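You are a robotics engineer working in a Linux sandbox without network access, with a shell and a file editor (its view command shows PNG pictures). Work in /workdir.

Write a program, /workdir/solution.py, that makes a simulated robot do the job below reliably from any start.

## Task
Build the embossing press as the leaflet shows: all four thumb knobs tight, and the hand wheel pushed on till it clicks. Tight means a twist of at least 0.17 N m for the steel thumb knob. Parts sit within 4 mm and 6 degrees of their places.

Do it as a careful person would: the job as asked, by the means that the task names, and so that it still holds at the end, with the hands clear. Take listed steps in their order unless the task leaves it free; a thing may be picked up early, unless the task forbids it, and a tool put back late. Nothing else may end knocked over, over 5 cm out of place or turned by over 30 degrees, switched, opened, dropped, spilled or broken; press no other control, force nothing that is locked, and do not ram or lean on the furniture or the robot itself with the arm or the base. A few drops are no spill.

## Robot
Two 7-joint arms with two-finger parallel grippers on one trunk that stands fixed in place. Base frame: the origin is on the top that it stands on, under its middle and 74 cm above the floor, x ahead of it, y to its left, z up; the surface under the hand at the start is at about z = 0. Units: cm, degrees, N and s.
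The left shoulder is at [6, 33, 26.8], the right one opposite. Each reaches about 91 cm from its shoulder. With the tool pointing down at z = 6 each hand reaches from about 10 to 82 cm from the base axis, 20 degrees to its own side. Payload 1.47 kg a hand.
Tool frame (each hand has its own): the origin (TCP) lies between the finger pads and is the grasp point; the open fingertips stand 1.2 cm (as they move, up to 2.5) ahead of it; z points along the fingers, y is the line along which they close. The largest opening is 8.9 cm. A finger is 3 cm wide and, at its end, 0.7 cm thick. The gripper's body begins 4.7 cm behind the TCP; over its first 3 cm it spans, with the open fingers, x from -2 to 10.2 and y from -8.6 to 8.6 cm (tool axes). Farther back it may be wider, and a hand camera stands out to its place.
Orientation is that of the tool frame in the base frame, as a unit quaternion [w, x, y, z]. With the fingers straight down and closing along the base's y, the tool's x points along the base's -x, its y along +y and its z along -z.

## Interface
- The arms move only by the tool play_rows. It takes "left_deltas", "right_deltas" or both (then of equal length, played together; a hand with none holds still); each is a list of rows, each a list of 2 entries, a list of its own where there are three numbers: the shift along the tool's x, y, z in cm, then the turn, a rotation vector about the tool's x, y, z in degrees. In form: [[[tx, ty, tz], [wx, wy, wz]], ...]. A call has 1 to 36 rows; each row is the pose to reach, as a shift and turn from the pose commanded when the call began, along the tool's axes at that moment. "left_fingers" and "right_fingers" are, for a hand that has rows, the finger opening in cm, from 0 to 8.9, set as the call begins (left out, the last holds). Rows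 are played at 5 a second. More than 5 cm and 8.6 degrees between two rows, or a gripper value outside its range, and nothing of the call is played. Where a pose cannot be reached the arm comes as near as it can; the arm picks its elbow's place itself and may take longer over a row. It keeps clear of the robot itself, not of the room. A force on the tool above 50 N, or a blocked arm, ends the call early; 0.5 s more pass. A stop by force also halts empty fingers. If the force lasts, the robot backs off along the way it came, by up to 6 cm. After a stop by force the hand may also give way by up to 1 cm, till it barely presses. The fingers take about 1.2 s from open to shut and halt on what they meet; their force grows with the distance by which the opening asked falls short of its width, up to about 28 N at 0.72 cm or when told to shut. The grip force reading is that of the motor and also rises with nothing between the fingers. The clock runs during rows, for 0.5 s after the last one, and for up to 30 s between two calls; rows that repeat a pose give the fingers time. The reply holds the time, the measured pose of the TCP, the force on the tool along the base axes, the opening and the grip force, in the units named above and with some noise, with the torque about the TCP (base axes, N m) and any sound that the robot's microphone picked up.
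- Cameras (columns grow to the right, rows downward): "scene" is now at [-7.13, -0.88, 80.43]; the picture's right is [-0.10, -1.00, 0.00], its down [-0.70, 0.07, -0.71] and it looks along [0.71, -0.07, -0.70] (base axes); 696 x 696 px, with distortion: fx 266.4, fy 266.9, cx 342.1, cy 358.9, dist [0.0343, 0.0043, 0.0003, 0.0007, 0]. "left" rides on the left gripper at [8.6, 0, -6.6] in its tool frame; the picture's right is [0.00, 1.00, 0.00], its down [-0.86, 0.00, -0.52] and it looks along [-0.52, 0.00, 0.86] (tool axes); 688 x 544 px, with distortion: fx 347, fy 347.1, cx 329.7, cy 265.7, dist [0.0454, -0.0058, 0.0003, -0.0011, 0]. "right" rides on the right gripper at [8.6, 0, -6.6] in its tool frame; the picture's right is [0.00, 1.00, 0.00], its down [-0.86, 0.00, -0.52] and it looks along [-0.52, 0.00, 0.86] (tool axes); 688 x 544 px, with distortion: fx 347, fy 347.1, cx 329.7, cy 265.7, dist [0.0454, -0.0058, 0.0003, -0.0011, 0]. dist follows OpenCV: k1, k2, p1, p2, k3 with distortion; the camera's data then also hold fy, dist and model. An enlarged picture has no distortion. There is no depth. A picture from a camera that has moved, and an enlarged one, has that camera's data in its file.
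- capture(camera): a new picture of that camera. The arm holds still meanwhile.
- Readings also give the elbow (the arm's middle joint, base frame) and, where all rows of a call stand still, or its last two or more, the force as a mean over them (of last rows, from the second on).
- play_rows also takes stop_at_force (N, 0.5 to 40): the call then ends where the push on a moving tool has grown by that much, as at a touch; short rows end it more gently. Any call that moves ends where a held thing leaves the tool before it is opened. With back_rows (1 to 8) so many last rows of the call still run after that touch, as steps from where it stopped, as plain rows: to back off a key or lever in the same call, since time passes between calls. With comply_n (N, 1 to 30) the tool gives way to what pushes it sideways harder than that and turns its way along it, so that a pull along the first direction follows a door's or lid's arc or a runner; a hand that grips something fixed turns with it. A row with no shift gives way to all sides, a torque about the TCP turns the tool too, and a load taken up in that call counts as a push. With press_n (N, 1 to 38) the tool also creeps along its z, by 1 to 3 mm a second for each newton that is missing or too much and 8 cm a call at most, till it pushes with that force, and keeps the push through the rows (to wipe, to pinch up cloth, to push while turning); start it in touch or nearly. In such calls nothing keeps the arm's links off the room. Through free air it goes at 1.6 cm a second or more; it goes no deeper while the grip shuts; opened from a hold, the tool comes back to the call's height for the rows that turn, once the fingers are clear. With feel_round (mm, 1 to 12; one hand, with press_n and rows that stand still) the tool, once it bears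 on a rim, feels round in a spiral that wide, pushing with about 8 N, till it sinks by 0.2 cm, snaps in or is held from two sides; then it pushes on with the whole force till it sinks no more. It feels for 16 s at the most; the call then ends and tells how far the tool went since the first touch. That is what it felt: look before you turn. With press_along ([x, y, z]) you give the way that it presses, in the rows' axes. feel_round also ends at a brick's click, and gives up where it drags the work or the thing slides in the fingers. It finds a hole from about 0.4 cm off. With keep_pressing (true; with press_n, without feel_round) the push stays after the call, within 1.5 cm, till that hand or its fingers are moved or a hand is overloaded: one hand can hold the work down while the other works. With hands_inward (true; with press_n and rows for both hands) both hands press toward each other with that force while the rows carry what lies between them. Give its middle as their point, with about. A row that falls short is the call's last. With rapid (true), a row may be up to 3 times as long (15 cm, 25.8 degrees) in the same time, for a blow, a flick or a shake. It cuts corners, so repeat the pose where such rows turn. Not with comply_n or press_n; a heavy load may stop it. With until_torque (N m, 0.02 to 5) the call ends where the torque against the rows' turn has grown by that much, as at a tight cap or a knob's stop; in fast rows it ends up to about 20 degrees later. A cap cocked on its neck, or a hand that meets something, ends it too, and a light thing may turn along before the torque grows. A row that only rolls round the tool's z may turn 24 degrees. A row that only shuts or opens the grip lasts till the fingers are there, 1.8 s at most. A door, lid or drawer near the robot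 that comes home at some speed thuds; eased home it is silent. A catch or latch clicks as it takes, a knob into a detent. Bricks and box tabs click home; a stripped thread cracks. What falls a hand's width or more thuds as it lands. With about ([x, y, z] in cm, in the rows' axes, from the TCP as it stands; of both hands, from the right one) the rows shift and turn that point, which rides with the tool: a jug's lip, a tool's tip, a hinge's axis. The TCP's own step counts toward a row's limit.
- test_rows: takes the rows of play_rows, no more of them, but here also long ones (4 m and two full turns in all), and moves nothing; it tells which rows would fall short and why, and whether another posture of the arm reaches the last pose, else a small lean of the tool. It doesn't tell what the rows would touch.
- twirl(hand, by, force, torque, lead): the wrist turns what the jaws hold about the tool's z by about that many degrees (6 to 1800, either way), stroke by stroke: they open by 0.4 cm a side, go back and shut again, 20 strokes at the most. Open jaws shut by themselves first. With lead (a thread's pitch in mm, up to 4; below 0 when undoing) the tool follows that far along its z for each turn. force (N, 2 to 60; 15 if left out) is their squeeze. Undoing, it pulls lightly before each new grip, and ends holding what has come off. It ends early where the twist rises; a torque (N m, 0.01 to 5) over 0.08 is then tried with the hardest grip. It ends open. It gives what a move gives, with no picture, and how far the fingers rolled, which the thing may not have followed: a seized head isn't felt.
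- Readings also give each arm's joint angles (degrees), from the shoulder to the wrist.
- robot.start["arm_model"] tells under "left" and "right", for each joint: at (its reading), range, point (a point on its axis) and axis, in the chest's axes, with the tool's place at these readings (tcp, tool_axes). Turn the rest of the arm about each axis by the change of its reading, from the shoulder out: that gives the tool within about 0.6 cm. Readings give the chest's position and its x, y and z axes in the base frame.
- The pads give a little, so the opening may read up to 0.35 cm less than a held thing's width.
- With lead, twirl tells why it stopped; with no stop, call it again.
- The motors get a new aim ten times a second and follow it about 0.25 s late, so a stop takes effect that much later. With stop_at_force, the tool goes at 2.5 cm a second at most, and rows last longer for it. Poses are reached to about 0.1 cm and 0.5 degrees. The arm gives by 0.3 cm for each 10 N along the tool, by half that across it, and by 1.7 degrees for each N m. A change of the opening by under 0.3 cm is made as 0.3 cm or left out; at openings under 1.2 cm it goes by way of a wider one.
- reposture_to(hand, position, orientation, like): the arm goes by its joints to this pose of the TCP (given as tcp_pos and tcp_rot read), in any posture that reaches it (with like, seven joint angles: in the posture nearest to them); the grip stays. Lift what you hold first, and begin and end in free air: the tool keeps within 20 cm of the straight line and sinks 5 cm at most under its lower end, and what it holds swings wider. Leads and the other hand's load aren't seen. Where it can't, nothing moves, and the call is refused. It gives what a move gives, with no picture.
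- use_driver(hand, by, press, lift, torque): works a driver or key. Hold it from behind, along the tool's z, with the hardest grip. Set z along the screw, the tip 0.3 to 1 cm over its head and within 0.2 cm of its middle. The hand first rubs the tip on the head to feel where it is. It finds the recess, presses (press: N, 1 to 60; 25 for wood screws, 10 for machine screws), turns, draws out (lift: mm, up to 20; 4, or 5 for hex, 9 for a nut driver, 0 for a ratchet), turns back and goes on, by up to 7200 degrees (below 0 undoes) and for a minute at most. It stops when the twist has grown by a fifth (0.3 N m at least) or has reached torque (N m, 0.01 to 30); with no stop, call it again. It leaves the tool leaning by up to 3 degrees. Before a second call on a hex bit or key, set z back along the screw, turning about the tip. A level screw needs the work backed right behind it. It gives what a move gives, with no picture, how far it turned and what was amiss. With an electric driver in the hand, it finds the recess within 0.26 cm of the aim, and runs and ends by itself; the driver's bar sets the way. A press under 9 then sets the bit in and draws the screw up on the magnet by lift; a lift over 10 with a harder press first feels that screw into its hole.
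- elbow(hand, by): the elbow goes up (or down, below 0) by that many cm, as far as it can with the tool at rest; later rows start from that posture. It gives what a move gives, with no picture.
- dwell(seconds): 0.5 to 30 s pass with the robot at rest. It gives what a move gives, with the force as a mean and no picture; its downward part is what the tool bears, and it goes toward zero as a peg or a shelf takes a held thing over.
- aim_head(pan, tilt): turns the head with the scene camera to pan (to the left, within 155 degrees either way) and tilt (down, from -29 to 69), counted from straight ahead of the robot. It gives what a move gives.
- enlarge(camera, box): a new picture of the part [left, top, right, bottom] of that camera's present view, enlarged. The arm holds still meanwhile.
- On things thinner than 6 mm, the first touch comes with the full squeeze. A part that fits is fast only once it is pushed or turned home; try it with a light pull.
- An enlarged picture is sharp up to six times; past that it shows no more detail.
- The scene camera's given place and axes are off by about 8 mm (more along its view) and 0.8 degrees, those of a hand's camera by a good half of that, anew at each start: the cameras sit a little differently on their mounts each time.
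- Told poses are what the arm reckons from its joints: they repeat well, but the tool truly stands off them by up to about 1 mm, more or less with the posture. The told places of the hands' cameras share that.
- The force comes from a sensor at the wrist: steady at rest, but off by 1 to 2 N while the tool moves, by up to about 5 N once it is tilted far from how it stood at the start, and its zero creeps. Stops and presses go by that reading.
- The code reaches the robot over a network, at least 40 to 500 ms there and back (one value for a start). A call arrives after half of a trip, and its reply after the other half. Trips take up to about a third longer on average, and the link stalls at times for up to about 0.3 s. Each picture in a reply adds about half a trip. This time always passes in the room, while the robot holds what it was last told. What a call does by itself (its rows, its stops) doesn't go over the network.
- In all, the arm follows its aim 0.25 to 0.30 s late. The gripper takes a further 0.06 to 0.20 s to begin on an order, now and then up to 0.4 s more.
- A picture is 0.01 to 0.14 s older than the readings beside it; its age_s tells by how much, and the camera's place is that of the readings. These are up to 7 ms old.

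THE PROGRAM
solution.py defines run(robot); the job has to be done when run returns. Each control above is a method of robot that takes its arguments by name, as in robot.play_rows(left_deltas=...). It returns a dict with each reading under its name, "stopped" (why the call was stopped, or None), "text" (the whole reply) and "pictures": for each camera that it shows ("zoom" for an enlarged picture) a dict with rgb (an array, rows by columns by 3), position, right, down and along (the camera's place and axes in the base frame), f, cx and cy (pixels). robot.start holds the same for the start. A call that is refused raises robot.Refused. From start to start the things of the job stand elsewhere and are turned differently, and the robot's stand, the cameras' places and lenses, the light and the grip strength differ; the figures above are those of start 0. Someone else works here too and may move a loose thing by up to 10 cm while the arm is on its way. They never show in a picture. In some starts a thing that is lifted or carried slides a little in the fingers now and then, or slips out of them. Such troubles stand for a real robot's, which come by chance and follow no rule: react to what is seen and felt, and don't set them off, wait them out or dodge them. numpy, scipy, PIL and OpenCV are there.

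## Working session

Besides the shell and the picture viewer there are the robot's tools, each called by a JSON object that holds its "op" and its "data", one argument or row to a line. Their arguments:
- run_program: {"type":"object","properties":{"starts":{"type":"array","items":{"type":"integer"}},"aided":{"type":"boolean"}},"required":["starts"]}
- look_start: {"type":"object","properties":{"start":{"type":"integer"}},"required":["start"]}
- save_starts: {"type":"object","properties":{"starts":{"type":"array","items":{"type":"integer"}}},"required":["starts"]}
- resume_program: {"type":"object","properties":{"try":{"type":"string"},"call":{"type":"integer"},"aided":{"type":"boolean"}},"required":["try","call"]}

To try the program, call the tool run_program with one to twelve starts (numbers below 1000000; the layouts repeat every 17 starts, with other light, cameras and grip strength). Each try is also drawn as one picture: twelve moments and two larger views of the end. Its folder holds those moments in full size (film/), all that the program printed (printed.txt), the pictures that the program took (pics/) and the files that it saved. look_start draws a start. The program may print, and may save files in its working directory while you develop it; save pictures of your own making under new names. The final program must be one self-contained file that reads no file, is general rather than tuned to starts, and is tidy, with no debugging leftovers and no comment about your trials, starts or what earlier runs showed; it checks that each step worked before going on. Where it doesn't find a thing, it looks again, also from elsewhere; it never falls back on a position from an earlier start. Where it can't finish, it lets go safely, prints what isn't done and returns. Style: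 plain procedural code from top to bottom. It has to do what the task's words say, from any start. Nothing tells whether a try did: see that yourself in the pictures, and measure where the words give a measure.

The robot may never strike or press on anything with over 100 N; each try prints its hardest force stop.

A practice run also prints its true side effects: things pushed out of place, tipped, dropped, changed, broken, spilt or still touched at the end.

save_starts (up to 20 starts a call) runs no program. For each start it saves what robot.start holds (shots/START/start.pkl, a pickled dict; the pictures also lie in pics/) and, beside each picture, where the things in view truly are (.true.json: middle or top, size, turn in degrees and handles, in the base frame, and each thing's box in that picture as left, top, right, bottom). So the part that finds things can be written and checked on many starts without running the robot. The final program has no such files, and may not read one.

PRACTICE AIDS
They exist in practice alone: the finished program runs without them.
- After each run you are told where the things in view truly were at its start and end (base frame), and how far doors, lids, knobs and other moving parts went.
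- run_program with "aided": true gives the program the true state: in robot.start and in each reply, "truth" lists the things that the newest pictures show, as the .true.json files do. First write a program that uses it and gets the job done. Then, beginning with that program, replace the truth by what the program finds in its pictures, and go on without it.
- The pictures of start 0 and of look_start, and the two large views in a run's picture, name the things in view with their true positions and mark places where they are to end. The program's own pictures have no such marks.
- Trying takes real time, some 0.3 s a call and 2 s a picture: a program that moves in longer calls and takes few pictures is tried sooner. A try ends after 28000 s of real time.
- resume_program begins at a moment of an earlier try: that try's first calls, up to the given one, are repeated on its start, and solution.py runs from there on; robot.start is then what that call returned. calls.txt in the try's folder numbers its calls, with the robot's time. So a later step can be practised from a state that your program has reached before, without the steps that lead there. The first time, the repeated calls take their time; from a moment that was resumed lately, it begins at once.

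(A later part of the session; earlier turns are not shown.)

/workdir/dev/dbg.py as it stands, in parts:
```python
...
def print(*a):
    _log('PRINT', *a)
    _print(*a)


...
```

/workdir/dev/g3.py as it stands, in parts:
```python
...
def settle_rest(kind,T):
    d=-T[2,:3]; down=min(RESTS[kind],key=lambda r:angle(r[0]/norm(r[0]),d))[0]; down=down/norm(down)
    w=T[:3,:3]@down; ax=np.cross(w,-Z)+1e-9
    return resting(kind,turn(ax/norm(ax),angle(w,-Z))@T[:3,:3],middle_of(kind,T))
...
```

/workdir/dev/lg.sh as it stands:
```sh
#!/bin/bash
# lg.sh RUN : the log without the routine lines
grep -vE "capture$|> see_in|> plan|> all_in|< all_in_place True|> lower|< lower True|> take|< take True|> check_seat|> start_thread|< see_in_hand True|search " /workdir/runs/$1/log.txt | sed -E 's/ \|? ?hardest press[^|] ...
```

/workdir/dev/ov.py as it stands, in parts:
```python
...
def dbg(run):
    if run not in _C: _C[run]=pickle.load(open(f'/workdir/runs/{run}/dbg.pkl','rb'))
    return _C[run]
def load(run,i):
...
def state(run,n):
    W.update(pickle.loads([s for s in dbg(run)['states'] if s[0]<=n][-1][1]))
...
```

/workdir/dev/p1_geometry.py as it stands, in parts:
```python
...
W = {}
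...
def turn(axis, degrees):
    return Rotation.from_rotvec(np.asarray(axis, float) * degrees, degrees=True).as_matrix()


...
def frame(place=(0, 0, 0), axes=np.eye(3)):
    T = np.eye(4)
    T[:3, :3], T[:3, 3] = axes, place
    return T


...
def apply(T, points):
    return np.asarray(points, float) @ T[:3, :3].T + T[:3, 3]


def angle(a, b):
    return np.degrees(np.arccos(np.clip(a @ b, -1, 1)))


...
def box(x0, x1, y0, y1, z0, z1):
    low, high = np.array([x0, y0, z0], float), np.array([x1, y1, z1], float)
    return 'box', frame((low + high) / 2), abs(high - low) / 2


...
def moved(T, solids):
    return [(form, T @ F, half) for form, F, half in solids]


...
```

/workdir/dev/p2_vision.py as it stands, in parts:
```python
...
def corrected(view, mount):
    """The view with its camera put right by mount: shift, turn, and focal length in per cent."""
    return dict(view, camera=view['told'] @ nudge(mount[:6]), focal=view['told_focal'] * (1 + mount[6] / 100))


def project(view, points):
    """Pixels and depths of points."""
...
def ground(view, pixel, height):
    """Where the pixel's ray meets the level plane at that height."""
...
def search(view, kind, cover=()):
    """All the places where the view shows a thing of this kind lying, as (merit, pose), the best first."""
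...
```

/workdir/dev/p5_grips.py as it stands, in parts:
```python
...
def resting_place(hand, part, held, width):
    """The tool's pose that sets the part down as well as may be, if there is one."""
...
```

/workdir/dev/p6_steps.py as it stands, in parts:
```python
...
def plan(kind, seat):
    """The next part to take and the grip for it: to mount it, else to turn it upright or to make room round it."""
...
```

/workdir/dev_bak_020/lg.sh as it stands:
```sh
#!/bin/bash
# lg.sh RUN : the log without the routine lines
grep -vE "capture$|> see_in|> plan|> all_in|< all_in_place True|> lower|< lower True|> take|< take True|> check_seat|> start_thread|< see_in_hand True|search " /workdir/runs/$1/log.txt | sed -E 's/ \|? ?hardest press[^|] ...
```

```bash
cd /workdir/dev; sed -n 55,110p p2_vision.py; cat mk.py; cat dbg.py; cat sm.sh; cat x_tight.py
```

```text
def tints(view):
    """Per pixel, on a logarithmic scale: red and blue against green, and green."""
    r, g, b = 2 * np.log(cv2.GaussianBlur(view['image'], (0, 0), .6).transpose(2, 0, 1) / 16 + .1)
    return np.dstack([r - g, b - g, g])


def guess_mat_tint(view):
    """The mat is the greenest of the large, middling bright things in the picture."""
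    pixels = tints(view).reshape(-1, 3)
    red, _, g = pixels.T
    likely = (g > 3.7) & (g < np.percentile(g, 90) - .2) & (red < 0) & (red > -.36)
    return np.median(pixels[likely & (abs(red - np.percentile(red[likely], 20)) < .04)], 0)


def colours(view):
    """For each colour of the kit, how much each pixel shows it, judged against the green mat."""
    if 'colours' not in view:
        red, blue, g = tints(view).transpose(2, 0, 1)
        mat_red, mat_blue, level = W['mat'][view['hand']]
        red, blue = red - mat_red, blue - mat_blue
        mat = (abs(red) < .04) & (abs(blue) < .06) & (abs(g - level) < .7)
        light = g - (np.percentile(g[mat], 60) if mat.mean() > .03 else level)
        steel = ramp(red, .05, .11) * ramp(red, .36, .28) * ramp(blue, -.13, -.05)
        view['colours'] = dict(
            steel=steel, grey=steel * ramp(light, -.3, -.1), white=steel * ramp(light, 0, .3),
            black=steel * ramp(light, .1, -.15), teal=ramp(red, -.14, -.26), mat=mat,
            pink=ramp(red, .32, .42) * ramp(blue, -.06, .02), wood=ramp(red, .12, .2) * ramp(blue, -.06, -.14))
    return view['colours']


def match_edges(view, model, T, reach, cover=()):
    """Pairs the model's visible edge points with edges of the picture within reach (cm) of them."""
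    point, tangent = outline(model, apply(inv(T), view['camera'][:3, 3]))
    seen = in_sight(view, apply(T, point), cover)
    if seen.sum() < 3:
        return dict(point=np.zeros((0, 3)), at=np.zeros((0, 2)), normal=np.zeros((0, 2)), scale=np.ones(0), count=0)
    point, tangent = point[seen], tangent[seen]
    uv, depth = project(view, apply(T, point))
    along = project(view, apply(T, point + .01 * tangent))[0] - uv
    along /= norm(along, axis=1)[:, None] + 1e-12
    normal, scale = along[:, ::-1] * [1, -1], view['focal'][0] / depth
    span = max(1.5, reach * np.median(scale))
    s = np.arange(-np.ceil(span) - 2, np.ceil(span) + 2.1, .5)
    strip = sample(view['image'], uv[:, None, None] + s[:, None, None] * normal[:, None, None]
                   + np.array([[-1.5], [0], [1.5]]) * along[:, None, None])
    across = norm(strip[:, 2:].mean(2) - strip[:, :-2].mean(2), axis=2)
    lengthwise = norm(strip[:, 1:-1, 2] - strip[:, 1:-1, 0], axis=2) / 3
    s = s[1:-1]
    peak = (across >= np.roll(across, 1, 1)) & (across > np.roll(across, -1, 1)) & (abs(s) <= span)
    merit = peak * (across > 2.5) * (across > 2 * lengthwise) * np.minimum(across, 30) ** .5 * np.exp(-(s / span) ** 2)
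    i, k = np.arange(len(uv)), merit.argmax(1).clip(1, len(s) - 2)
    a, b, c = across[i, k - 1], across[i, k], across[i, k + 1]
    at = uv + (s[k] + .25 * (a - c) / np.minimum(a - 2 * b + c, -1e-6))[:, None] * normal
    found = merit[i, k] > 0
    return dict(point=point[found], at=at[found], normal=normal[found], scale=scale[found], count=len(point))

"""mk.py final | dev | resume RUN CALL [code]"""
import sys,glob,pickle,base64,zlib
src=''.join(open(f).read() for f in sorted(glob.glob('/workdir/dev/p[0-9]_*.py')))
mode=sys.argv[1]
if mode!='final':
    d=open('/workdir/dev/dbg.py').read()
    if mode=='resume':
        D=pickle.load(open(f'/workdir/runs/{sys.argv[2]}/dbg.pkl','rb')); n=int(sys.argv[3])
        st=[s for s in D['states'] if s[0]<=n][-1]
        code=sys.argv[4] if len(sys.argv)>4 else 'build()'
        if code.endswith('.py'): code=open(code).read()
        print('state of call',st[0])
        d=d.replace('_RESUME = None',f'_RESUME = ({n}, {base64.b64encode(zlib.compress(st[1])).decode()!r}, {code!r})')
    src+=d
    if mode=='dev' and len(sys.argv)>2: src+=open(sys.argv[2]).read()
compile(src,'s','exec')
open('/workdir/solution.py','w').write(src)
print(len(src.split('\n')),'lines')


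# ================================================================ development only
import pickle as _pk, time as _tm, base64 as _b64, traceback as _tb, zlib as _zl
np.set_printoptions(precision=2, suppress=True, linewidth=220)
_D = dict(n=0, log=[], fits=[], views={}, depth=0, states=[], truth=None, quiet=0)


def _log(*a):
    _D['log'].append('  ' * _D['depth'] + ' '.join(str(x) for x in a))


def _pose(T):
    return f'{T[:3, 3]} r{turn_of(T)}'


def _wrap(name, show=None, after=None):
    inner = globals()[name]

    def outer(*a, **k):
        _log(f'> {name}', show(*a, **k) if show else '')
        _D['depth'] += 1
        try:
            out = inner(*a, **k)
        finally:
            _D['depth'] -= 1
        if after:
            _log(f'< {name}', after(out, *a, **k))
        return out
    globals()[name] = outer


_act = act


def act(name, **k):
    miss = None
    try:
        r = _act(name, **k)
    except Miss as e:
        if 'slipped' not in str(e):
            _log('REFUSED', name, e)
            raise
        r, miss = W['reading'], e
    _D['n'] += 1
    if r.get('truth') is not None:
        _D['truth'] = r['truth']
    h = k.get('hand') or k.get('camera') or ('left' if 'left_deltas' in k else 'right')
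    opts = {a: (len(b) if a.endswith('deltas') else np.round(b, 2).tolist() if isinstance(b, (float, list)) else b) for a, b in k.items() if a not in ('hand',)}
    opts = ' '.join(f'{a.split("_")[-1]}={b}' for a, b in opts.items())
    if 'left_tcp_pos' in r:
        T = tool(h)
        extra = [l for l in r['text'].split('\n') if not l.startswith(('left', 'right', 't:', 'chest', 'head'))]
        if name == 'play_rows' and h + '_deltas' in k and h in W['aim']:
            e = k[h + '_deltas'][-1]; E = W['aim'][h] @ nudge(np.r_[e[0], e[1]])
            extra.insert(0, f'e{T[:3,3] - E[:3,3]}')
        _log(f"#{_D['n']} t{r['t']:.0f} {h[0]} {name.replace('play_rows', '')} {opts} -> {T[:3,3]} rel{turn_of(T[:3,:3] @ HOME.T).round(1)} F{reading(h,'wrist_force')} M{reading(h,'ft_torque')} w{opening(h)} g{r[h+'_grip_force']} j{reading(h,'joint angles').round().astype(int)} el{reading(h,'elbow').round()}", ' | '.join(extra).replace('the force on the tool changed by as much as was asked; the commanded pose now lies on the row\'s line, as far along as the tool got', 'FORCE')[:700])
    else:
        _log(f"#{_D['n']} {h[0]} {name}")
    if miss:
        raise miss
    return r


_make_view = make_view


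def make_view(picture, hand, tool, width):
    v = _make_view(picture, hand, tool, width)
    v['id'] = _D['n']
    _D['views'][v['id']] = dict(picture={a: b for a, b in picture.items() if a != 'rgb'}, hand=hand, tool=tool, width=width, mount=W['mount'][hand].copy(), truth=_D['truth'])
    return v


_NAMES = {'lower block': 'lower b', 'tall block': 'tall b', 'bridge': 'press bridge', 'thumb knob': 'steel thumb'}
_fit, _search = fit, search


def _truth(kind, T):
    if not _D['truth'] or kind not in KIT:
        return ''
    s = KIT[kind]['skin']
    c = apply(T, (s.min(0) + s.max(0)) / 2)
    o = [t for t in _D['truth'] if t['name'].startswith(_NAMES.get(kind, kind))]
    if not o:
        return ''
    t = min(o, key=lambda t: norm(t['centre'] - c))
    return f"err{c - t['centre']} true yaw {t['yaw']} tilt {t['tilt']}"


def fit(views, kind, T, *a, **k):
    out = _fit(views, kind, T, *a, **k)
    if not _D['quiet']:
        _D['fits'].append(([v['id'] for v in views], kind, out[0], out[1]))
        _log(f"fit {[v['id'] for v in views]} {kind} share {out[1]:.2f} {_pose(out[0])} moved {out[0][:3,3] - T[:3,3]} {turn_of(out[0] @ inv(T))}", _truth(kind, out[0]))
    return out


def search(view, kind, *a, **k):
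    _D['quiet'] += 1
    out = _search(view, kind, *a, **k)
    _D['quiet'] -= 1
    u = []
    for m, T in out:
        if m > .12 and all(norm(T[:3, 3] - U[:3, 3]) > 1.5 for _, U in u):
            u.append((m, T))
    if u:
        _log('search', view['id'], kind, ' | '.join(f'{m:.2f} {T[:3,3].round(1)} {turn_of(T).round()}' for m, T in u))
    return out


def _state():
    _D['states'].append((_D['n'], _pk.dumps({a: b for a, b in W.items() if a not in ('robot', 'reading')})))
    return f"STATE {_D['n']}"


def _quiet(name):
    inner = globals()[name]

    def outer(*a, **k):
        _D['quiet'] += 1
        try:
            return inner(*a, **k)
        finally:
            _D['quiet'] -= 1
    globals()[name] = outer


_quiet('calibrate')
_quiet('locate')
_wrap('calibrate', lambda h: h, lambda o, h: f"{W['mount'][h]} base {_pose(W['base'][h])}")
_wrap('survey', None, lambda o, *a, **k: '; '.join(f"{p['kind']} {p['pose'][:3,3].round(1)} {turn_of(p['pose']).round()} {'LOST' * p['lost']}" for p in W['parts']))
_wrap('attempt', lambda kind, seat: f'{kind} {seat} {_state()}')
_wrap('plan', None, lambda o, *a: f"{o[0]['kind']} mount={o[2]} {o[1]['hand']} w{o[1]['width']} wide {o[1]['wide']:.1f} tilt {angle((o[0]['pose'] @ inv(o[1]['held']))[:3, 2], -Z):.0f} held {_pose(o[1]['held'])} cpu {_tm.process_time():.0f}")
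_wrap('find', lambda p: f"{p['kind']} {_state()}", lambda o, p: f"seat {p['seat']} {_pose(p['pose'])} tilt {angle(p['pose'][:3, 2], Z):.0f} {_truth(p['kind'], p['pose'])}")
_wrap('all_in_place', None, lambda o, *a, **k: f"{o} {[p['kind'] for p in W['parts'] if p['lost']]}")
_quiet('all_in_place')
for _n in ('take', 'set_down', 'clear_hand', 'check_seat', 'start_thread', 'push_home', 'lower'):
    _wrap(_n, lambda h, p, *a, **k: p['kind'], lambda o, h, p, *a, **k: f"{o} lost {p['lost']} seat {p['seat']}")
_wrap('see_in_hand', None, lambda o, h, p, *a, **k: f"{o} held {_pose(p['held'])}")
_spot, _print = spot, print


def spot(hand, views, part, place):
    T, share = _spot(hand, views, part, place)
    _D['fits'].append(([v['id'] for v in views], part['kind'], T, share))
    _log(f"spot {[v['id'] for v in views]} {part['kind']} share {share:.2f} {_pose(T)} cpu {_tm.process_time():.0f}")
    return T, share


def print(*a):
    _log('PRINT', *a)
    _print(*a)


_run = run
_RESUME = None


def run(robot):
    t = _tm.time()
    try:
        if _RESUME:
            W.update(_pk.loads(_zl.decompress(_b64.b64decode(_RESUME[1]))), robot=robot, reading=robot.start)
            _D['n'] = _RESUME[0]
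            if 'left_tcp_pos' not in robot.start:
                act('dwell', seconds=.5)
            exec(_RESUME[2], globals())
        else:
            _run(robot)
    except BaseException:
        _log(_tb.format_exc())
        print(_tb.format_exc()[-600:])
    finally:
        _state()
        open('log.txt', 'w').write('\n'.join(_D['log']) + '\n')
        _pk.dump({a: _D.get(a) for a in ('fits', 'views', 'states', 'drops')}, open('dbg.pkl', 'wb'))
        _print('calls', _D['n'], 'real', round(_tm.time() - t), 'cpu', round(_tm.process_time()))
#!/bin/bash
# sm.sh RUN... : what was out of the ordinary
for r in "$@"; do echo "== $r $(tail -1 /workdir/runs/$r/printed.txt) $(grep -o '^ *#[0-9]* t[0-9]*' /workdir/runs/$r/log.txt | tail -1)"
/workdir/dev/lg.sh $r 900 | grep -E "PRINT|REFUSED|Traceback|Error|> find|< find|spot |mount=False|False|lost True|heard|> clear_hand|> set_down|push_home|round=|fell short|blocked|above 50|left the tool" | grep -v "^ *< check_seat None lost False seat (" | sed -E 's/ rel\[[^]]*\]//; s/ M\[.*el\[[^]]*\]//; s/\| the (left|right) tool went since the first touch//; s/stopped in row [0-9]+ \((left|right) hand\)//' | cut -c1-${W:-190}; done
_build = build


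def build():
    _build()
    for part in [p for p in W['parts'] if p['kind'] == 'thumb knob']:
        hand, seat = 'left', part['seat']
        tips = GRIPS['thumb knob'][0][2] + fingertip(2.42)
        goal = frame(seat_pose(hand, 'thumb knob', seat)[:3, 3] + tips * Z, HOME)
        reach(hand, raised(goal, 5), 3.6)

        def yaw():
            look(hand)
            return [t['yaw'] for t in sorted(_D['truth'] or [], key=lambda t: norm(np.array(t['centre']) - goal[:3, 3])) if 'knob' in t['name']][:1]
        a = yaw()
        move(hand, goal, step=1)
        set_fingers(hand, 1.2)
        m0 = reading(hand, 'ft_torque')
        act('play_rows', left_deltas=[[[0, 0, 0], [0, 0, .4 * k]] for k in range(1, 37)], until_torque=.18)
        m1, rolled = reading(hand, 'ft_torque'), turn_of(inv(goal) @ tool(hand))[2]
        W['aim'][hand] = tool(hand)
        set_fingers(hand, 3.6)
        move(hand, raised(goal, 5))
        print('TIGHT', seat, a, yaw(), 'Mz', round(m1[2] - m0[2], 2), 'rolled', round(rolled, 1))
```

```bash
cd /workdir/dev; W=170 ./sm.sh 024_start103 | head -30; cat ov.py | head -50; grep -n "slipped" /workdir/runs/024_start103/log.txt | cut -c1-200
```

```text
== 024_start103 calls 326 real 1422 cpu 499 #326 t1010
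 #60 t133 r n=6 deltas=3 round=2 along=[-0.0, -0.0, 1.0] -> [41.51 -14.61 7.43] F[0.6 0.2 -0.3] e[-0.09 -0.05 -7.32] : [-0.1, -0.05, -7.31] | : it sank and bears again, o
 < take False lost False seat None
> find lower block STATE 71
 spot [75, 77, 79, 81, 83] lower block share 0.87 [53.84 13.38 1.63] r[0.56 0.22 0.29] cpu 39
< find seat None [53.85 13.36 1.5] r[0. 0. 0.29] tilt 0 err[-0.05 -0.04 0.] tilt 0
 < plan lower block mount=False left w7.2 wide 8.6 tilt 0 held [-0. 0. 2.09] r[127.28 -127.28 -0.] cpu 40
 > set_down lower block
 < set_down None lost True seat None
> find lower block STATE 98
 spot [102, 104, 106, 108, 110] lower block share 0.84 [53.41 10.98 1.62] r[-0. 1.37 -179.84] cpu 46
< find seat None [53.41 10.97 1.5] r[-0. -0. -179.85] tilt 0 err[-0.09 -0.03 0.] tilt 0
 < check_seat None lost True seat None
> find steel roller STATE 152
 spot [156, 158, 160, 162, 164] steel roller share 0.80 [41.62 -6.82 4.72] r[0.35 126.93 127.32] cpu 52
< find seat (0, 0, 1.97) [41.62 -6.82 4.72] r[0.35 126.93 127.32] tilt 90 err[0.12 0.02 0.02] tilt 90
 #175 t350 l deltas=5 -> [36.78 -6.87 19.6] F[-0.6 0.4 -0.4] e[0.04 -0.04 0.04] | heard: thud | : the held thing left the tool
 PRINT feed table: the part slipped out of the fingers
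 > clear_hand feed table
 < clear_hand None lost True seat None
> find feed table STATE 177
 spot [180, 182, 184, 186, 188] feed table share 0.37 [27.08 -6.12 5.28] r[6.02 159.78 -1.1] cpu 83
 spot [191, 193, 195, 197, 199] feed table share 0.33 [27.25 -6.12 5.31] r[176.79 -6.49 31.33] cpu 116
 spot [201, 203, 205, 207, 209] feed table share -0.00 [43.67 -6.05 0.71] r[1.22 -43.23 -2.77] cpu 147
 spot [212, 214, 216, 218, 220] feed table share 0.00 [45.99 -7.47 1.86] r[10.54 0.9 -179.67] cpu 179
 spot [224, 226, 228, 230] feed table share -0.15 [36.83 -7.63 13.94] r[-10.71 4.35 1.08] cpu 204
 spot [233, 235, 237, 239, 241] feed table share -0.15 [36.56 -6.97 14.8] r[-3.85 3.14 23.42] cpu 240
 spot [244, 246, 248, 250, 252] feed table share 0.00 [38.2 -6.67 3.42] r[-15.52 -12.96 171.22] cpu 275
 spot [256, 258, 260, 262] feed table share -0.30 [37.38 -3.53 5.09] r[98.18 -3.16 -8.91] cpu 301
 spot [266, 268, 270, 272] feed table share 0.00 [39.22 -35.11 5.08] r[179.07 -0.33 -15.04] cpu 329
"""ov.py RUN cols [crop] ids... : overlays of logged fits on the pictures of those calls"""
import sys,pickle,glob,os
from PIL import Image
_d='/workdir/dev/'
exec(open(_d+'p1_geometry.py').read()+open(_d+'p2_vision.py').read())
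np.set_printoptions(precision=2,suppress=True,linewidth=200)
def draw(view,items,up=1):
    im=cv2.resize(np.clip((view['image']/16)**2,0,255).astype(np.uint8),None,fx=up,fy=up,interpolation=cv2.INTER_CUBIC)
    for k,T in items:
        p,t=outline(KIT[k],apply(inv(T),view['camera'][:3,3])); p=apply(T,p); p=p[in_sight(view,p)] if len(p) else p
        for u in (project(view,p)[0]+.5)*up-.5: cv2.circle(im,(int(round(u[0]*16)),int(round(u[1]*16))),12,(255,255,0) if k!='base' else (255,80,80),-1,cv2.LINE_AA,4)
    return im
_C={}
def dbg(run):
    if run not in _C: _C[run]=pickle.load(open(f'/workdir/runs/{run}/dbg.pkl','rb'))
    return _C[run]
def load(run,i):
    D=dbg(run); v=D['views'][i]
    fs=sorted(glob.glob(f'/workdir/runs/{run}/pics/*_{v["hand"]}.png')+glob.glob(f'/workdir/runs/{run}/pics/*_zoom.png'))
    import json
    def same(f):
        j=json.load(open(f[:-4]+'.json')); return norm(np.array(j['position'])-v['picture']['position'])<.005 and abs(j['f']-v['picture']['f'])<.1 and abs(j.get('age_s',0)-v['picture'].get('age_s',0))<1e-4
    f=min([f for f in fs if same(f)],key=lambda f:abs(int(os.path.basename(f).split('_')[0])-i))
    W.setdefault('mount',{})[v['hand']]=v['mount']; W.setdefault('mat',{})
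    o=make_view(dict(v['picture'],rgb=np.array(Image.open(f).convert('RGB'))),v['hand'],v['tool'],v['width']); o['id']=i
    return o
def state(run,n):
    W.update(pickle.loads([s for s in dbg(run)['states'] if s[0]<=n][-1][1]))
def sheet(ims,cols,out='/workdir/v/a.png'):
    ims=list(ims)+[0*ims[0]]*(-len(ims)%cols)
    cv2.imwrite(out,np.vstack([np.hstack(ims[i:i+cols]) for i in range(0,len(ims),cols)])[...,::-1])
if __name__=='__main__':
    run,cols=sys.argv[1],int(sys.argv[2]); a=sys.argv[3:]; ims=[]
    crop='crop' in a; raw='raw' in a
    for i in [int(x) for x in a if x.isdigit()]:
        v=load(run,i); best={}
        for ids,k,T,s in dbg(run)['fits']:
            if i in ids and s>=best.get(k,(0,0))[1]: best[k]=(T,s)
        im=draw(v,[] if raw else [(k,T) for k,(T,s) in best.items()],2 if crop else 1)
        if crop: im=im[400:944,316:1004].copy()
        cv2.putText(im,f'{i} '+' '.join(f'{k} {s:.2f}' for k,(T,s) in best.items()),(5,20),0,.6,(255,255,255),2); ims.append(im)
    sheet(ims,cols)
329:  PRINT feed table: the part slipped out of the fingers
```

```bash
cd /workdir/dev; python3 ov.py 024_start103 3 180 182 184 191 193 195; sed -n 318,330p /workdir/runs/024_start103/log.txt | cut -c1-220
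```

```text
    > all_in_place 
    < all_in_place True []
    #169 t337 l  deltas=2 -> [56.89 -0.56 10.92] rel[ -0.   -0.1 -90.2] F[-0.6  0.4 -0.2] M[-0.07 -0.08 -0.01] w7.56 g0.0 j[ 32  34   2  90  -2  56 -56] el[23. 22. 48.] e[ 0.01 -0.    0.05]
    #170 t340 l  force=5 deltas=11 -> [56.89 -0.56  6.37] rel[ -0.   -0.1 -90.2] F[-0.6  0.3 -0.1] M[-0.05 -0.06 -0.01] w7.56 g0.0 j[ 32  37   2  92  -2  50 -56] el[25. 21. 47.] e[ 0.01 -0.    0.  ]
    #171 l capture
    fit [171] feed table share 0.83 [56.88 -0.57  1.51] r[ 0.05 -0.01 -0.24] moved [ 0.   -0.02 -0.  ] [ 0.02 -0.    0.  ] err[-0.12 -0.08  0.01] true yaw 90.0 tilt 0
    #172 t343 l  deltas=5 fingers=4.7 -> [56.89 -0.54  6.4 ] rel[ -0.   -0.1 -90.2] F[-0.5  1.2  0.4] M[-0.09 -0.06 -0.01] w5.61 g24.9 j[ 32  37   2  92  -2  50 -56] el[25. 21. 47.] e[0.01 0.02 0.03]
  < take True lost False seat None
  #173 t345 l  force=12 deltas=5 -> [56.89 -0.52  9.38] rel[ -0.   -0.1 -90.2] F[-0.7  0.2 -1.2] M[-0.03 -0.1  -0.01] w5.61 g24.5 j[ 31  35   3  91  -2  54 -56] el[24. 22. 48.] e[0.01 0.04 0.01]
  #174 t347 l  deltas=8 -> [46.84 -3.71 19.51] rel[ -0.1   0.1 -90.3] F[-0.4  0.2 -1.1] M[-0.03 -0.05 -0.01] w5.61 g24.2 j[ 36  17   7 101  -2  62 -47] el[17. 25. 53.] e[ 0.03 -0.02 -0.05]
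  #175 t350 l  deltas=5 -> [36.78 -6.87 19.6 ] rel[ -0.1   0.1 -90.2] F[-0.6  0.4 -0.4] M[-0.06 -0.07 -0.01] w4.64 g0.0 j[ 42   8  11 112  -2  60 -37] el[12. 26. 55.] e[ 0.04 -0.04  0.04] | heard: thud | stopped in row 5
  PRINT feed table: the part slipped out of the fingers
  > clear_hand feed table
```

View /workdir/v/a.png

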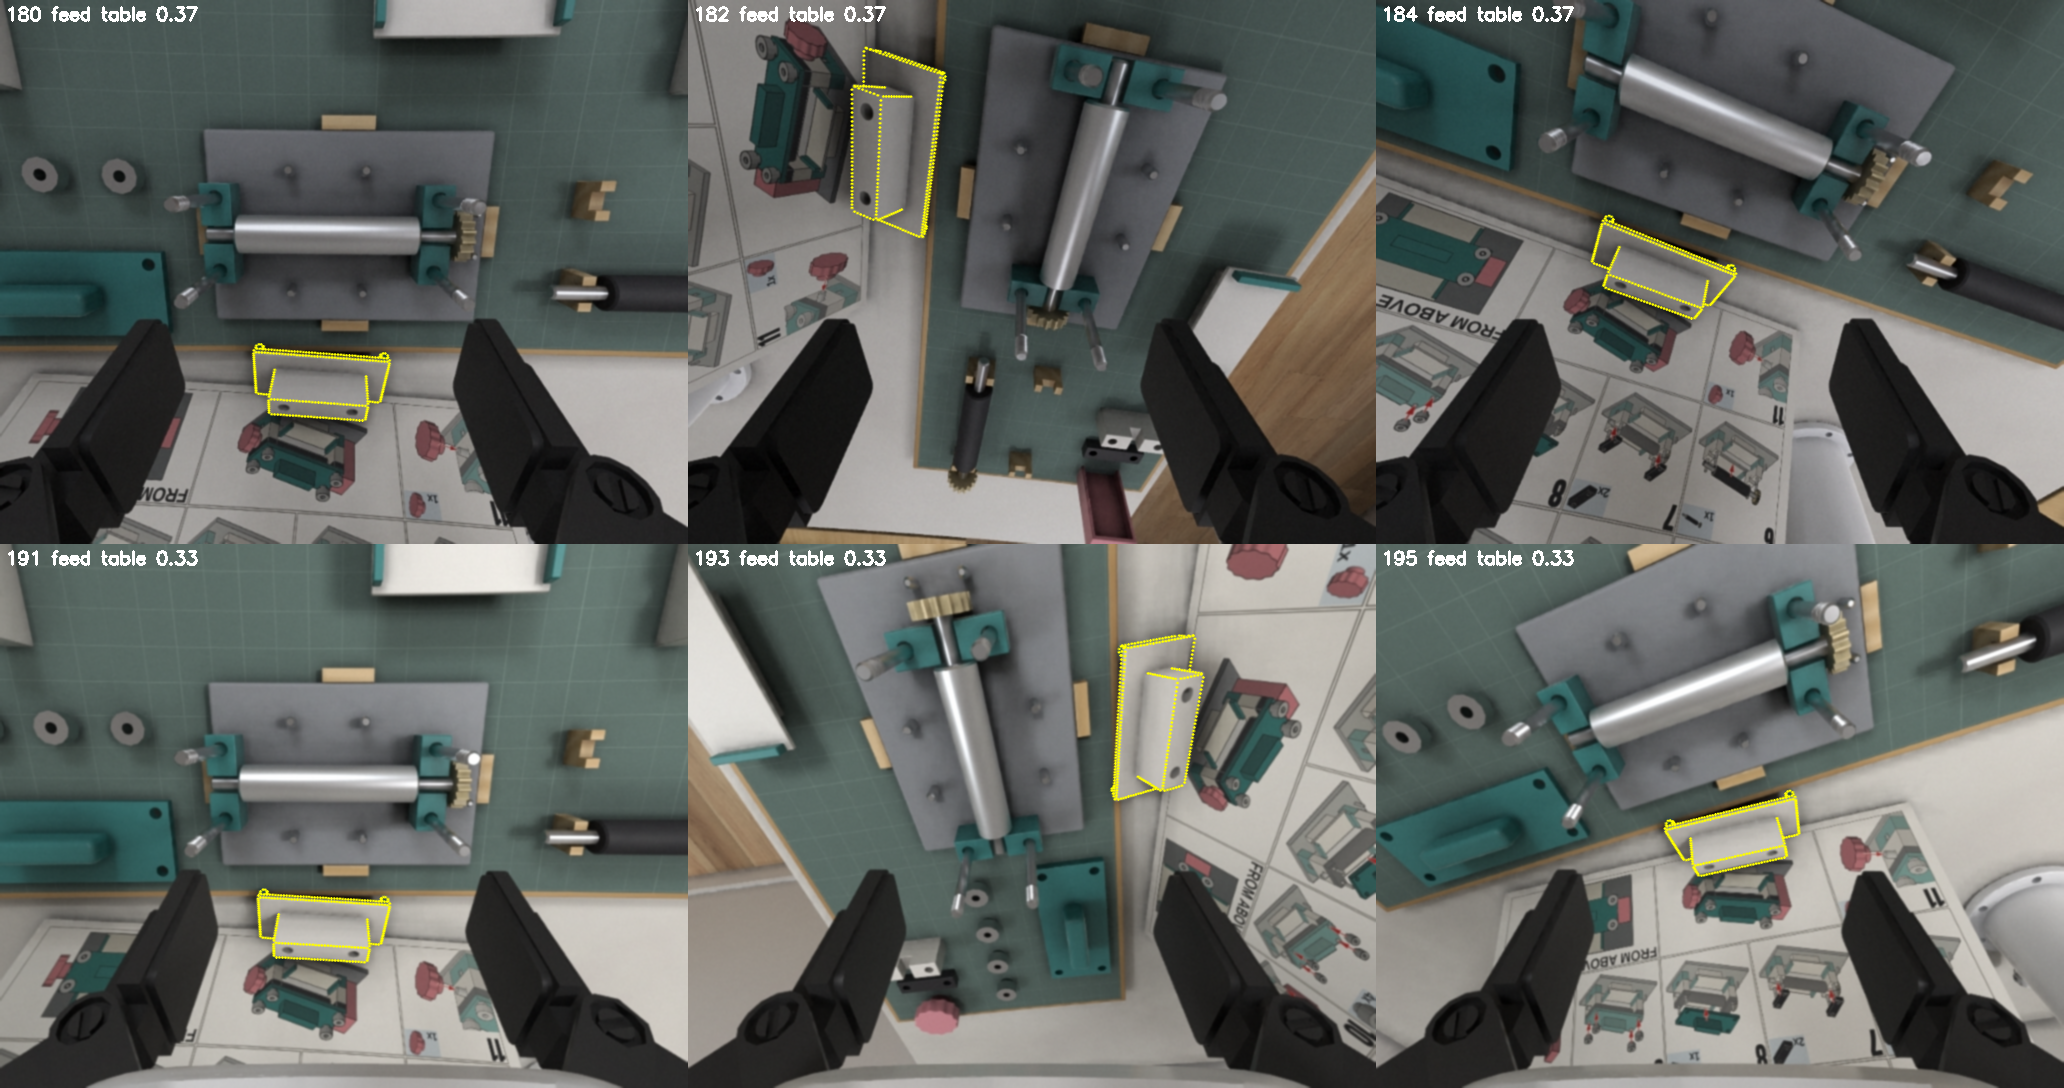

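```bash
cd /workdir; ls shots | head -30; python3 - <<'E'
import json,glob
for s in (0,1,2,9,4):
    fs=glob.glob(f'/workdir/shots/{s}/pics/*scene*.true.json')
    if not fs: continue
    j=json.load(open(fs[0]))
    L=j if isinstance(j,list) else j.get('things',j)
    for t in L:
        if any(w in t['name'] for w in ('leaf','mat','board','stand','card')): print(s,{k:v for k,v in t.items() if k!='box'})
E
```

```text
0
1
10
11
12
13
14
15
16
2
3
4
5
6
7
8
9
```

```bash
cd /workdir/dev; cat g6.py; cat lib.py | head -60
```

```text
import sys; A=sys.argv[1:]; sys.argv=sys.argv[:1]
exec(open('/workdir/dev/g3.py').read())
rng=np.random.default_rng(int(A[0])); base=[]
for run in ('017_start22','017_start30','017_start26'):
    W.clear(); setup(run); base.append(pickle.dumps({k:v for k,v in W.items()}))
steps=[(k,s) for k,ss in SEATS.items() for s in ss]
EXTRA={'thumb knob':[.82*X-.57*Z],'hand wheel':[.68*X-.73*Z],'feed table':[.707*Y-.707*Z]}
for it in range(int(A[1])):
    W.clear(); W.update(pickle.loads(base[it%3])); k=rng.integers(len(steps))
    if len(A)>2: k=rng.choice([i for i,s in enumerate(steps) if A[2] in s[0]])
    def nearest(kind,seat): return min((p for p in W['parts'] if p['kind']==kind and p['seat'] is None),key=lambda p:norm(p['pose'][:3,3]-seat_pose('left',kind,seat)[:3,3]))
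    for kind,seat in steps[:k]: nearest(kind,seat)['seat']=seat
    kind,seat=steps[k]; part=nearest(kind,seat); solids=obstacles('left',part); o=middle_of(kind,part['pose'])
    downs=[r[0] for r in RESTS[kind]][:6]+EXTRA.get(kind,[])
    for _ in range(3000):
        d=downs[rng.integers(len(downs))]; d=d/norm(d); ax=np.cross(d,-Z)+1e-9*Y
        R=turn(Z,rng.normal(0,25)+180*rng.integers(2) if kind not in FASTENED else rng.uniform(0,360))@turn(ax/norm(ax),angle(d,-Z))
        if 'roller' in kind: R=turn(Z,rng.normal(0,15))@SIDEWAYS
        T=resting(kind,R,o+rng.normal(0,3.5,3)); P=apply(T,KIT[kind]['skin'])
        if distance(P,solids).min()>0 and distance(np.array([middle_of(kind,T)*(1,1,0)]),[W['board']])[0]<-1.4: break
    else: continue
    part['pose']=T; t=time.process_time()
    others=[p for p in W['parts'] if p is not part and p['kind']==kind and p['seat'] is None]
    fake=tuple(apply(inv(W['base']['left']),T[:3,3])); out=[]
    for _ in range(8):
        fake=tuple(apply(inv(W['base']['left']),part['pose'][:3,3]))
        try: p,grip,mount=plan(kind,fake)
        except Trouble: out.append('STUCK'); break
        G=p['pose']@inv(grip['held']); s=f"{'' if p is part else p['kind']} {grip['hand'][0]} w{grip['width']} t{angle(G[:3,2],-Z):.0f}"
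        if mount: out.append(s+(' ok' if p is part else ' STUCK-other')); break
        goal=resting_place(grip['hand'],p,grip['held'],grip['width'])
        if goal is None: out.append('NOPLACE'); break
        p['pose']=settle_rest(p['kind'],goal@grip['held']); out.append(s+f">{angle(p['pose'][:3,2],Z):.0f}")
    else: out.append('LOOP')
    print(it,round(W['middle']),k,kind,(middle_of(kind,T)-(0,W['middle'],0))[:2].round(),'up',T[:3,2].round(1),' |'.join(out),f'{time.process_time()-t:.0f}s',flush=True)
"""offline helpers: all program parts, plus loading of logged views"""
import sys,glob,time,pickle
_a=sys.argv; sys.argv=['x']; __name__='lib'
exec(open('/workdir/dev/ov.py').read())
for _f in sorted(glob.glob('/workdir/dev/p[3-9]_*.py')): exec(open(_f).read())
sys.argv=_a
def truth(run,i,name): return [t for t in dbg(run)['views'][i]['truth'] if t['name'].startswith(name)]
def setup(run):
    """W as after calibration, with the survey redone from the logged views"""
    D=dbg(run); W.update(pickle.loads(D['states'][0][1])); n=D['states'][0][0]
    ids=[i for i in sorted(D['views']) if i<=n and D['views'][i]['tool'][2,3]>31.5 and D['views'][i]['tool'][2,3]<32.5]
    views=[load(run,i) for i in ids]; it=iter(views)
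    g=globals(); keep=g['reach'],g['look']; g['reach']=lambda *a:True; g['look']=lambda h:next(it)
    W['blocked']=[]
    try: survey()
    finally: g['reach'],g['look']=keep
    return views
```

```bash
cd /workdir/dev; cat > l1.py <<'E'
import sys
exec(open('/workdir/dev/lib.py').read())
def ray(v,px):
    p=ground(dict(v,camera=np.eye(4)@v['camera']),np.array(px,float),-50); e=v['camera'][:3,3]
    q=np.append((np.array(px)-v['centre'])/v['focal'],1)
    for _ in range(5): q[:2]+=(px-project(v,[apply(v['camera'],q)])[0][0])/v['focal']
    d=v['camera'][:3,:3]@q; return e,d/norm(d)
for run in sys.argv[1:]:
    D=dbg(run); state(run,10**6); 
    ids=[i for i in sorted(D['views']) if i<45 or (run=='024_start103' and 179<i<200)]
    V=[load(run,i) for i in ids]
    V=[corrected(v,W['mount'][v['hand']]) for v in V]
    sift=cv2.SIFT_create(); F=[sift.detectAndCompute(cv2.cvtColor(v['image'].clip(0,255).astype(np.uint8),cv2.COLOR_RGB2GRAY),None) for v in V]
    P=[]
    for a in range(len(V)):
        for b in range(a):
            if norm(V[a]['camera'][:3,3]-V[b]['camera'][:3,3])<6: continue
            for m,n in cv2.BFMatcher().knnMatch(F[a][1],F[b][1],2):
                if m.distance<.7*n.distance:
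                    (e,d),(f,g)=ray(V[a],np.array(F[a][0][m.queryIdx].pt)),ray(V[b],np.array(F[b][0][m.trainIdx].pt))
                    t=np.linalg.lstsq(np.c_[d,-g],f-e,rcond=None)[0]
                    if norm(e+t[0]*d-f-t[1]*g)<.15 and t.min()>5 and angle(d,g)>12: P.append(e+t[0]*d)
    P=np.array(P); x0=W['board'][1][0,3]-W['board'][2][0]
    Q=P[(P[:,0]<x0-1)&(P[:,0]>8)&(P[:,2]>.8)&(P[:,2]<40)]
    rng=np.random.default_rng(0); best=(0,)
    for _ in range(3000):
        s=Q[rng.choice(len(Q),3,replace=False)]; n=np.cross(s[1]-s[0],s[2]-s[0]); n/=norm(n)+1e-9
        ok=abs((Q-s[0])@n)<.2
        if ok.sum()>best[0]: best=(ok.sum(),ok)
    I=Q[best[1]]; c=np.linalg.lstsq(np.c_[np.ones(len(I)),I[:,1]-W['middle'],I[:,2]],I[:,0],rcond=None)[0]
    print(run,'x0',round(x0,1),'mid',round(W['middle'],1),'n',len(Q),len(I),'foot x',round(c[0],1),'yaw',round(np.degrees(np.arctan(c[1])),1),'lean',round(np.degrees(np.arctan(c[2])),1),'y',(I[:,1]-W['middle']).min().round(),(I[:,1]-W['middle']).max().round(),'z',I[:,2].min().round(1),I[:,2].max().round(1))
E
timeout 550 python3 l1.py 024_start103 024_start101 024_start106 024_start110 024_start111 024_start114 024_start117 2>&1 | tail -20
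```

```text
024_start103 x0 30.7 mid -7.3 n 5793 3596 foot x 26.3 yaw 4.3 lean -30.2 y -14.0 26.0 z 1.7 20.8
024_start101 x0 30.7 mid 2.9 n 3632 2690 foot x 26.8 yaw 1.4 lean -29.9 y -27.0 13.0 z 1.6 21.4
024_start106 x0 30.9 mid -6.8 n 2470 2470 foot x 28.0 yaw -2.8 lean -29.4 y -27.0 29.0 z 0.9 20.5
024_start110 x0 30.7 mid -6.7 n 2333 2333 foot x 26.5 yaw 1.7 lean -28.9 y -26.0 30.0 z 1.0 21.0
024_start111 x0 30.8 mid 12.8 n 3887 2688 foot x 28.1 yaw 4.1 lean -29.8 y -31.0 9.0 z 1.0 21.4
024_start114 x0 30.8 mid 12.7 n 4685 3415 foot x 28.1 yaw 2.0 lean -29.9 y -30.0 10.0 z 1.1 20.4
024_start117 x0 30.9 mid -6.7 n 1965 1165 foot x 27.7 yaw -3.1 lean -29.9 y -15.0 22.0 z 1.6 20.0
```

```bash
cd /workdir/runs; for r in 01[4-9]_* 02*; do s=$(grep -c "slipped" $r/printed.txt); e=$(grep -E "Stopped|built|Error" $r/printed.txt | head -1 | cut -c1-70); echo "$r slips=$s $e"; done | awk '{b=substr($1,1,3); n[b]++; split($2,a,"="); sl[b]+=a[2]; if ($0 !~ /is built/) print} END {for (b in n) print b, n[b], "runs", sl[b], "slips"}' | sort
```

```text
014 1 runs 0 slips
014_start0 slips=0 
015 6 runs 0 slips
015_start17 slips=0 
015_start18 slips=0 
015_start22 slips=0 
015_start26 slips=0 
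015_start29 slips=0 
015_start30 slips=0 
016 6 runs 0 slips
016_start34 slips=0 
016_start35 slips=0 
016_start36 slips=0 
016_start38 slips=0 
016_start43 slips=0 
016_start46 slips=0 
017 4 runs 4 slips
017_start26 slips=1 Stopped: the feed table does not go on. Not mounted: feed table, feed 
017_start46 slips=1 Stopped: the thumb knob does not go on. Not mounted: thumb knob, thumb
018 6 runs 0 slips
019 12 runs 2 slips
019_start77 slips=0 Stopped: the steel roller was not found. Not mounted: lower block, low
020 12 runs 11 slips
020_start82 slips=3 Stopped: the gear guard was not found. Not mounted: gear guard, hand w
020_start94 slips=0 Stopped: the right arm does not move. Not mounted: lower block, lower 
021 12 runs 12 slips
021_start103 slips=0 Stopped: the hand wheel does not go on. Not mounted: hand wheel
021_start107 slips=2 Stopped: the hand wheel does not go on. Not mounted: hand wheel
022 1 runs 2 slips
022_start107 slips=2 
023 1 runs 0 slips
023_start107 slips=0 
024 12 runs 13 slips
024_start103 slips=1 Stopped: the feed table was not found. Not mounted: feed table, feed t
```

```bash
cd /workdir/runs; grep -h "left the tool" 01[6-9]_*/log.txt 02*/log.txt | sed -E 's/ rel\[.*//; s/^ *#[0-9]+ t[0-9]+ //' | awk '{print}' | cut -c1-90 | head -70
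```

```text
l  deltas=4 -> [36.81 -6.91 11.68]
r  deltas=7 -> [49.89 -2.15 18.92]
r  deltas=9 -> [ 54.64 -37.94  17.12]
l  deltas=8 -> [51.95 17.97 19.64]
l  deltas=7 -> [48.3  18.91 19.11]
l  deltas=10 -> [45.31 31.79 17.76]
r  deltas=5 -> [41.47 -4.64 17.18]
l  force=12 deltas=5 -> [36.03 25.43  8.49]
l  deltas=8 -> [37.47  9.24 18.56]
r  deltas=2 -> [46.02 13.16  9.7 ]
l  deltas=12 -> [44.54 26.77 17.74]
l  deltas=8 -> [36.39 14.24 18.72]
l  deltas=13 -> [43.66 14.81 17.81]
r  deltas=7 -> [ 53.83 -42.83  22.96]
r  force=12 deltas=5 -> [ 54.96 -34.91  12.78]
l  force=12 deltas=5 -> [45.44 25.21  7.6 ]
l  deltas=7 -> [52.09 28.57 18.9 ]
l  deltas=15 -> [45.12 40.6  17.81]
r  force=12 deltas=5 -> [ 55.04 -25.15  12.7 ]
l  deltas=10 -> [43.36 11.3  17.72]
l  force=12 deltas=5 -> [45.43 24.02  7.54]
l  deltas=7 -> [49.5  20.15 19.11]
l  deltas=5 -> [41.52 20.4   8.03]
l  force=12 deltas=5 -> [38.53 15.04 13.88]
l  deltas=8 -> [48.08 18.97 17.21]
l  deltas=4 -> [45.36 26.77  7.51]
l  deltas=8 -> [36.88 12.01 18.68]
l  deltas=8 -> [50.07 -2.6  19.57]
l  deltas=10 -> [44.31  4.72 17.71]
l  deltas=8 -> [50.11 17.83 18.91]
l  deltas=8 -> [48.24 18.86 17.22]
l  deltas=5 -> [41.27  8.87  8.08]
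l  force=12 deltas=4 -> [56.96  9.48  9.46]
r  deltas=8 -> [ 53.79 -21.06  19.16]
l  force=12 deltas=5 -> [45.43 18.46  7.56]
l  deltas=11 -> [40.07 14.49 17.71]
l  deltas=5 -> [36.78 -6.87 19.6 ]
r  deltas=8 -> [ 54.15 -31.3   19.05]
r  deltas=3 -> [ 55.06 -32.59   6.55]
l  deltas=9 -> [45.03 24.4  17.77]
l  deltas=4 -> [46.22  3.21 19.59]
l  force=12 deltas=5 -> [45.5 29.6  7.5]
r  deltas=5 -> [ 55.07 -22.68  12.7 ]
r  deltas=7 -> [ 46.08 -12.21  19.16]
r  force=12 deltas=5 -> [ 54.9  -34.96  12.68]
```

```bash
cd /workdir/runs; python3 - <<'E'
import re,glob,numpy as np
for f in sorted(glob.glob('01[7-9]_*/log.txt')+glob.glob('02*/log.txt')):
    L=open(f).read().split('\n')
    for i,l in enumerate(L):
        if 'left the tool' in l:
            p=np.array(re.search(r'-> \[([^\]]*)\]',l).group(1).split(),float)
            kind=L[i+1].strip().replace('PRINT ','').split(':')[0]
            nx=next((m for m in L[i:] if m.strip().startswith('< find')),None)
            if nx:
                q=np.array(re.search(r'\[([^\]]*)\]',nx).group(1).split(),float); t=re.search(r'tilt (\d+)',nx).group(1)
                print(f.split('/')[0][:13].ljust(13),kind.ljust(15),p.round(0),'d',(q-p)[:2].round(0),'z',q[2].round(1),'tilt',t)
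            else: print(f.split('/')[0],kind,p.round(0),'lost')
E
```

```text
017_start22   pressure block  [ 55. -38.  17.] d [ 1. -1.] z 1.5 tilt 0
017_start26   feed table      [52. 18. 20.] d [6. 2.] z 2.4 tilt 60
017_start30   tall block      [48. 19. 19.] d [2. 2.] z 1.5 tilt 0
017_start46   thumb knob      [45. 32. 18.] d [-1. -1.] z 3.2 tilt 179
019_start68   pressure block  [41. -5. 17.] d [  2. -10.] z 1.5 tilt 0
019_start68   bridge          [36. 25.  8.] d [-0.  0.] z 1.5 tilt 0
020_start76   bridge          [37.  9. 19.] d [-2.  6.] z 1.5 tilt 0
020_start80   feed table      [46. 13. 10.] d [0. 0.] z 2.7 tilt 0
020_start80   thumb knob      [45. 27. 18.] d [0. 2.] z 1.5 tilt 0
020_start82   bridge          [36. 14. 19.] d [-0.  1.] z 1.5 tilt 0
020_start82   thumb knob      [44. 15. 18.] d [1. 2.] z 1.5 tilt 0
020_start82 gear guard [ 54. -43.  23.] lost
020_start85   gear guard      [ 55. -35.  13.] d [0. 1.] z 1.5 tilt 0
020_start86   thumb knob      [45. 25.  8.] d [ 0. -0.] z 1.5 tilt 0
020_start97   lower block     [52. 29. 19.] d [3. 1.] z 2.6 tilt 90
020_start97   thumb knob      [45. 41. 18.] d [0. 2.] z 1.5 tilt 0
020_start97   gear guard      [ 55. -25.  13.] d [-0.  0.] z 1.5 tilt 0
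021_start101  thumb knob      [43. 11. 18.] d [1. 4.] z 1.5 tilt 0
021_start101  thumb knob      [45. 24.  8.] d [0. 0.] z 1.5 tilt 0
021_start104  tall block      [50. 20. 19.] d [6. 6.] z 1.5 tilt 0
021_start104  hand wheel      [42. 20.  8.] d [-3. -5.] z 1.5 tilt 0
021_start104  hand wheel      [39. 15. 14.] d [ 0. -0.] z 1.5 tilt 0
021_start105  pressure block  [48. 19. 17.] d [3. 4.] z 1.5 tilt 0
021_start105  thumb knob      [45. 27.  8.] d [0. 0.] z 1.5 tilt 0
021_start106  bridge          [37. 12. 19.] d [-1.  3.] z 1.5 tilt 0
021_start107  feed table      [50. -3. 20.] d [7. 2.] z 2.4 tilt 61
021_start107  thumb knob      [44.  5. 18.] d [0. 2.] z 1.5 tilt 0
021_start108  lower block     [50. 18. 19.] d [2. 1.] z 1.5 tilt 0
021_start108  pressure block  [48. 19. 17.] d [4. 5.] z 1.5 tilt 0
022_start107 Traceback (most recent call last) [41.  9.  8.] lost
024_start101  feed table      [57.  9.  9.] d [0. 0.] z 2.4 tilt 60
024_start101  tall block      [ 54. -21.  19.] d [ 2. -2.] z 1.5 tilt 0
024_start101  thumb knob      [45. 18.  8.] d [ 0. -0.] z 1.5 tilt 0
024_start101  thumb knob      [40. 14. 18.] d [1. 2.] z 1.5 tilt 0
024_start103 feed table [37. -7. 20.] lost
024_start106  tall block      [ 54. -31.  19.] d [ 1. -1.] z 1.5 tilt 0
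024_start106  pressure block  [ 55. -33.   7.] d [ 0. -5.] z 1.5 tilt 0
024_start111  thumb knob      [45. 24. 18.] d [5. 0.] z 1.5 tilt 0
024_start115  feed table      [46.  3. 20.] d [2. 2.] z 2.7 tilt 1
024_start115  thumb knob      [46. 30.  8.] d [ 0. -0.] z 1.5 tilt 0
024_start115  gear guard      [ 55. -23.  13.] d [ 0. -5.] z 1.5 tilt 0
024_start118  tall block      [ 46. -12.  19.] d [ 3. -5.] z 1.5 tilt 0
024_start118  gear guard      [ 55. -35.  13.] d [-0.  1.] z 1.5 tilt 0
```

```bash
cd /workdir/dev; cat g3.py | head -30; cat > l2.py <<'E'
import sys; A=sys.argv[1:]; sys.argv=sys.argv[:1]
exec(open('/workdir/dev/g3.py').read())
run='024_start103'; state(run,177); W['blocked']=[]
T=[f for f in dbg(run)['fits'] if 180 in f[0] and f[1]=='feed table'][-1][2]
part=[p for p in W['parts'] if p['lost']][0]; part.update(pose=T,lost=False)
others=[p for p in W['parts'] if p['kind']=='feed table' and p is not part]; others[0]['seat']=(4.6,0,0)
old=W['fences'][3]
for name,F in (('old',old),('true',moved(frame((26.3+.5,W['middle'],0),turn(Z,-4.3)@turn(Y,-30)),[box(-20,0,-40,40,0,32)])[0])):
    W['fences'][3]=F; part['pose']=T; out=[]; t=time.process_time()
    for _ in range(6):
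        try: p,grip,mount=plan('feed table',(-4.6,0,0))
        except Trouble: out.append('STUCK'); break
        G=p['pose']@inv(grip['held']); s=f"{'' if p is part else p['kind']} {grip['hand'][0]} w{grip['width']} t{angle(G[:3,2],-Z):.0f} {G[:3,3].round(1)}"
        if mount: out.append(s+' ok'); break
        goal=resting_place(grip['hand'],p,grip['held'],grip['width'])
        p['pose']=settle_rest(p['kind'],goal@grip['held']); out.append(s+f">{angle(p['pose'][:3,2],Z):.0f}")
    print(name,out,round(time.process_time()-t))
E
timeout 550 python3 l2.py
```

```text
exec(open('/workdir/dev/lib.py').read())
def settle_rest(kind,T):
    d=-T[2,:3]; down=min(RESTS[kind],key=lambda r:angle(r[0]/norm(r[0]),d))[0]; down=down/norm(down)
    w=T[:3,:3]@down; ax=np.cross(w,-Z)+1e-9
    return resting(kind,turn(ax/norm(ax),angle(w,-Z))@T[:3,:3],middle_of(kind,T))
def chain(kind,seat):
    out=[]
    for _ in range(6):
        try: part,grip,mount=plan(kind,seat)
        except Trouble as e: return out+['STUCK']
        T=part['pose']@inv(grip['held'])
        s=f"{'' if part['kind']==kind else part['kind']} {grip['hand'][0]} w{grip['width']} t{angle(T[:3,2],-Z):.0f}"
        if mount: return out+[s+' MOUNT']
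        goal=resting_place(grip['hand'],part,grip['held'],grip['width'])
        if goal is None: return out+[s+' NOPLACE']
        part['pose']=settle_rest(part['kind'],goal@grip['held'])
        out.append(s+f">t{angle(goal[:3,2],-Z):.0f} pt{angle(part['pose'][:3,2],Z):.0f}")
    return out+['LOOP']
if __name__=='lib' and len(sys.argv)>1:
  for f in sys.argv[1:]:
    for start,call,seat,w in pickle.load(open(f'/workdir/v/cases{f}.pkl','rb')):
        W.clear(); W.update(pickle.loads(w) if isinstance(w,bytes) else w); W['blocked']=[]; part=W['parts'][-1]; t=time.process_time()
        for p in W['parts'][:-1]:
            if p['kind']==part['kind'] and p['seat'] is None: p['kind2']=1
        W['parts']=[p for p in W['parts'] if not p.get('kind2')]
        head=f"{start} {call} {part['kind']} {middle_of(part['kind'],part['pose']).round(0)-(0,round(W['middle']),0)} down{(-part['pose'][2,:3]).round(1)}"
        print(head,' |'.join(chain(part['kind'],seat)),f'{time.process_time()-t:.0f}s',flush=True)
old ['STUCK'] 1
true [' r w8 t20 [27.7 -6.2  4.7]>60', ' r w0.6 t60 [ 49.9 -27.1   6.8]>0', ' r w5.6 t0 [ 57.3 -18.9   6.4] ok'] 15
```

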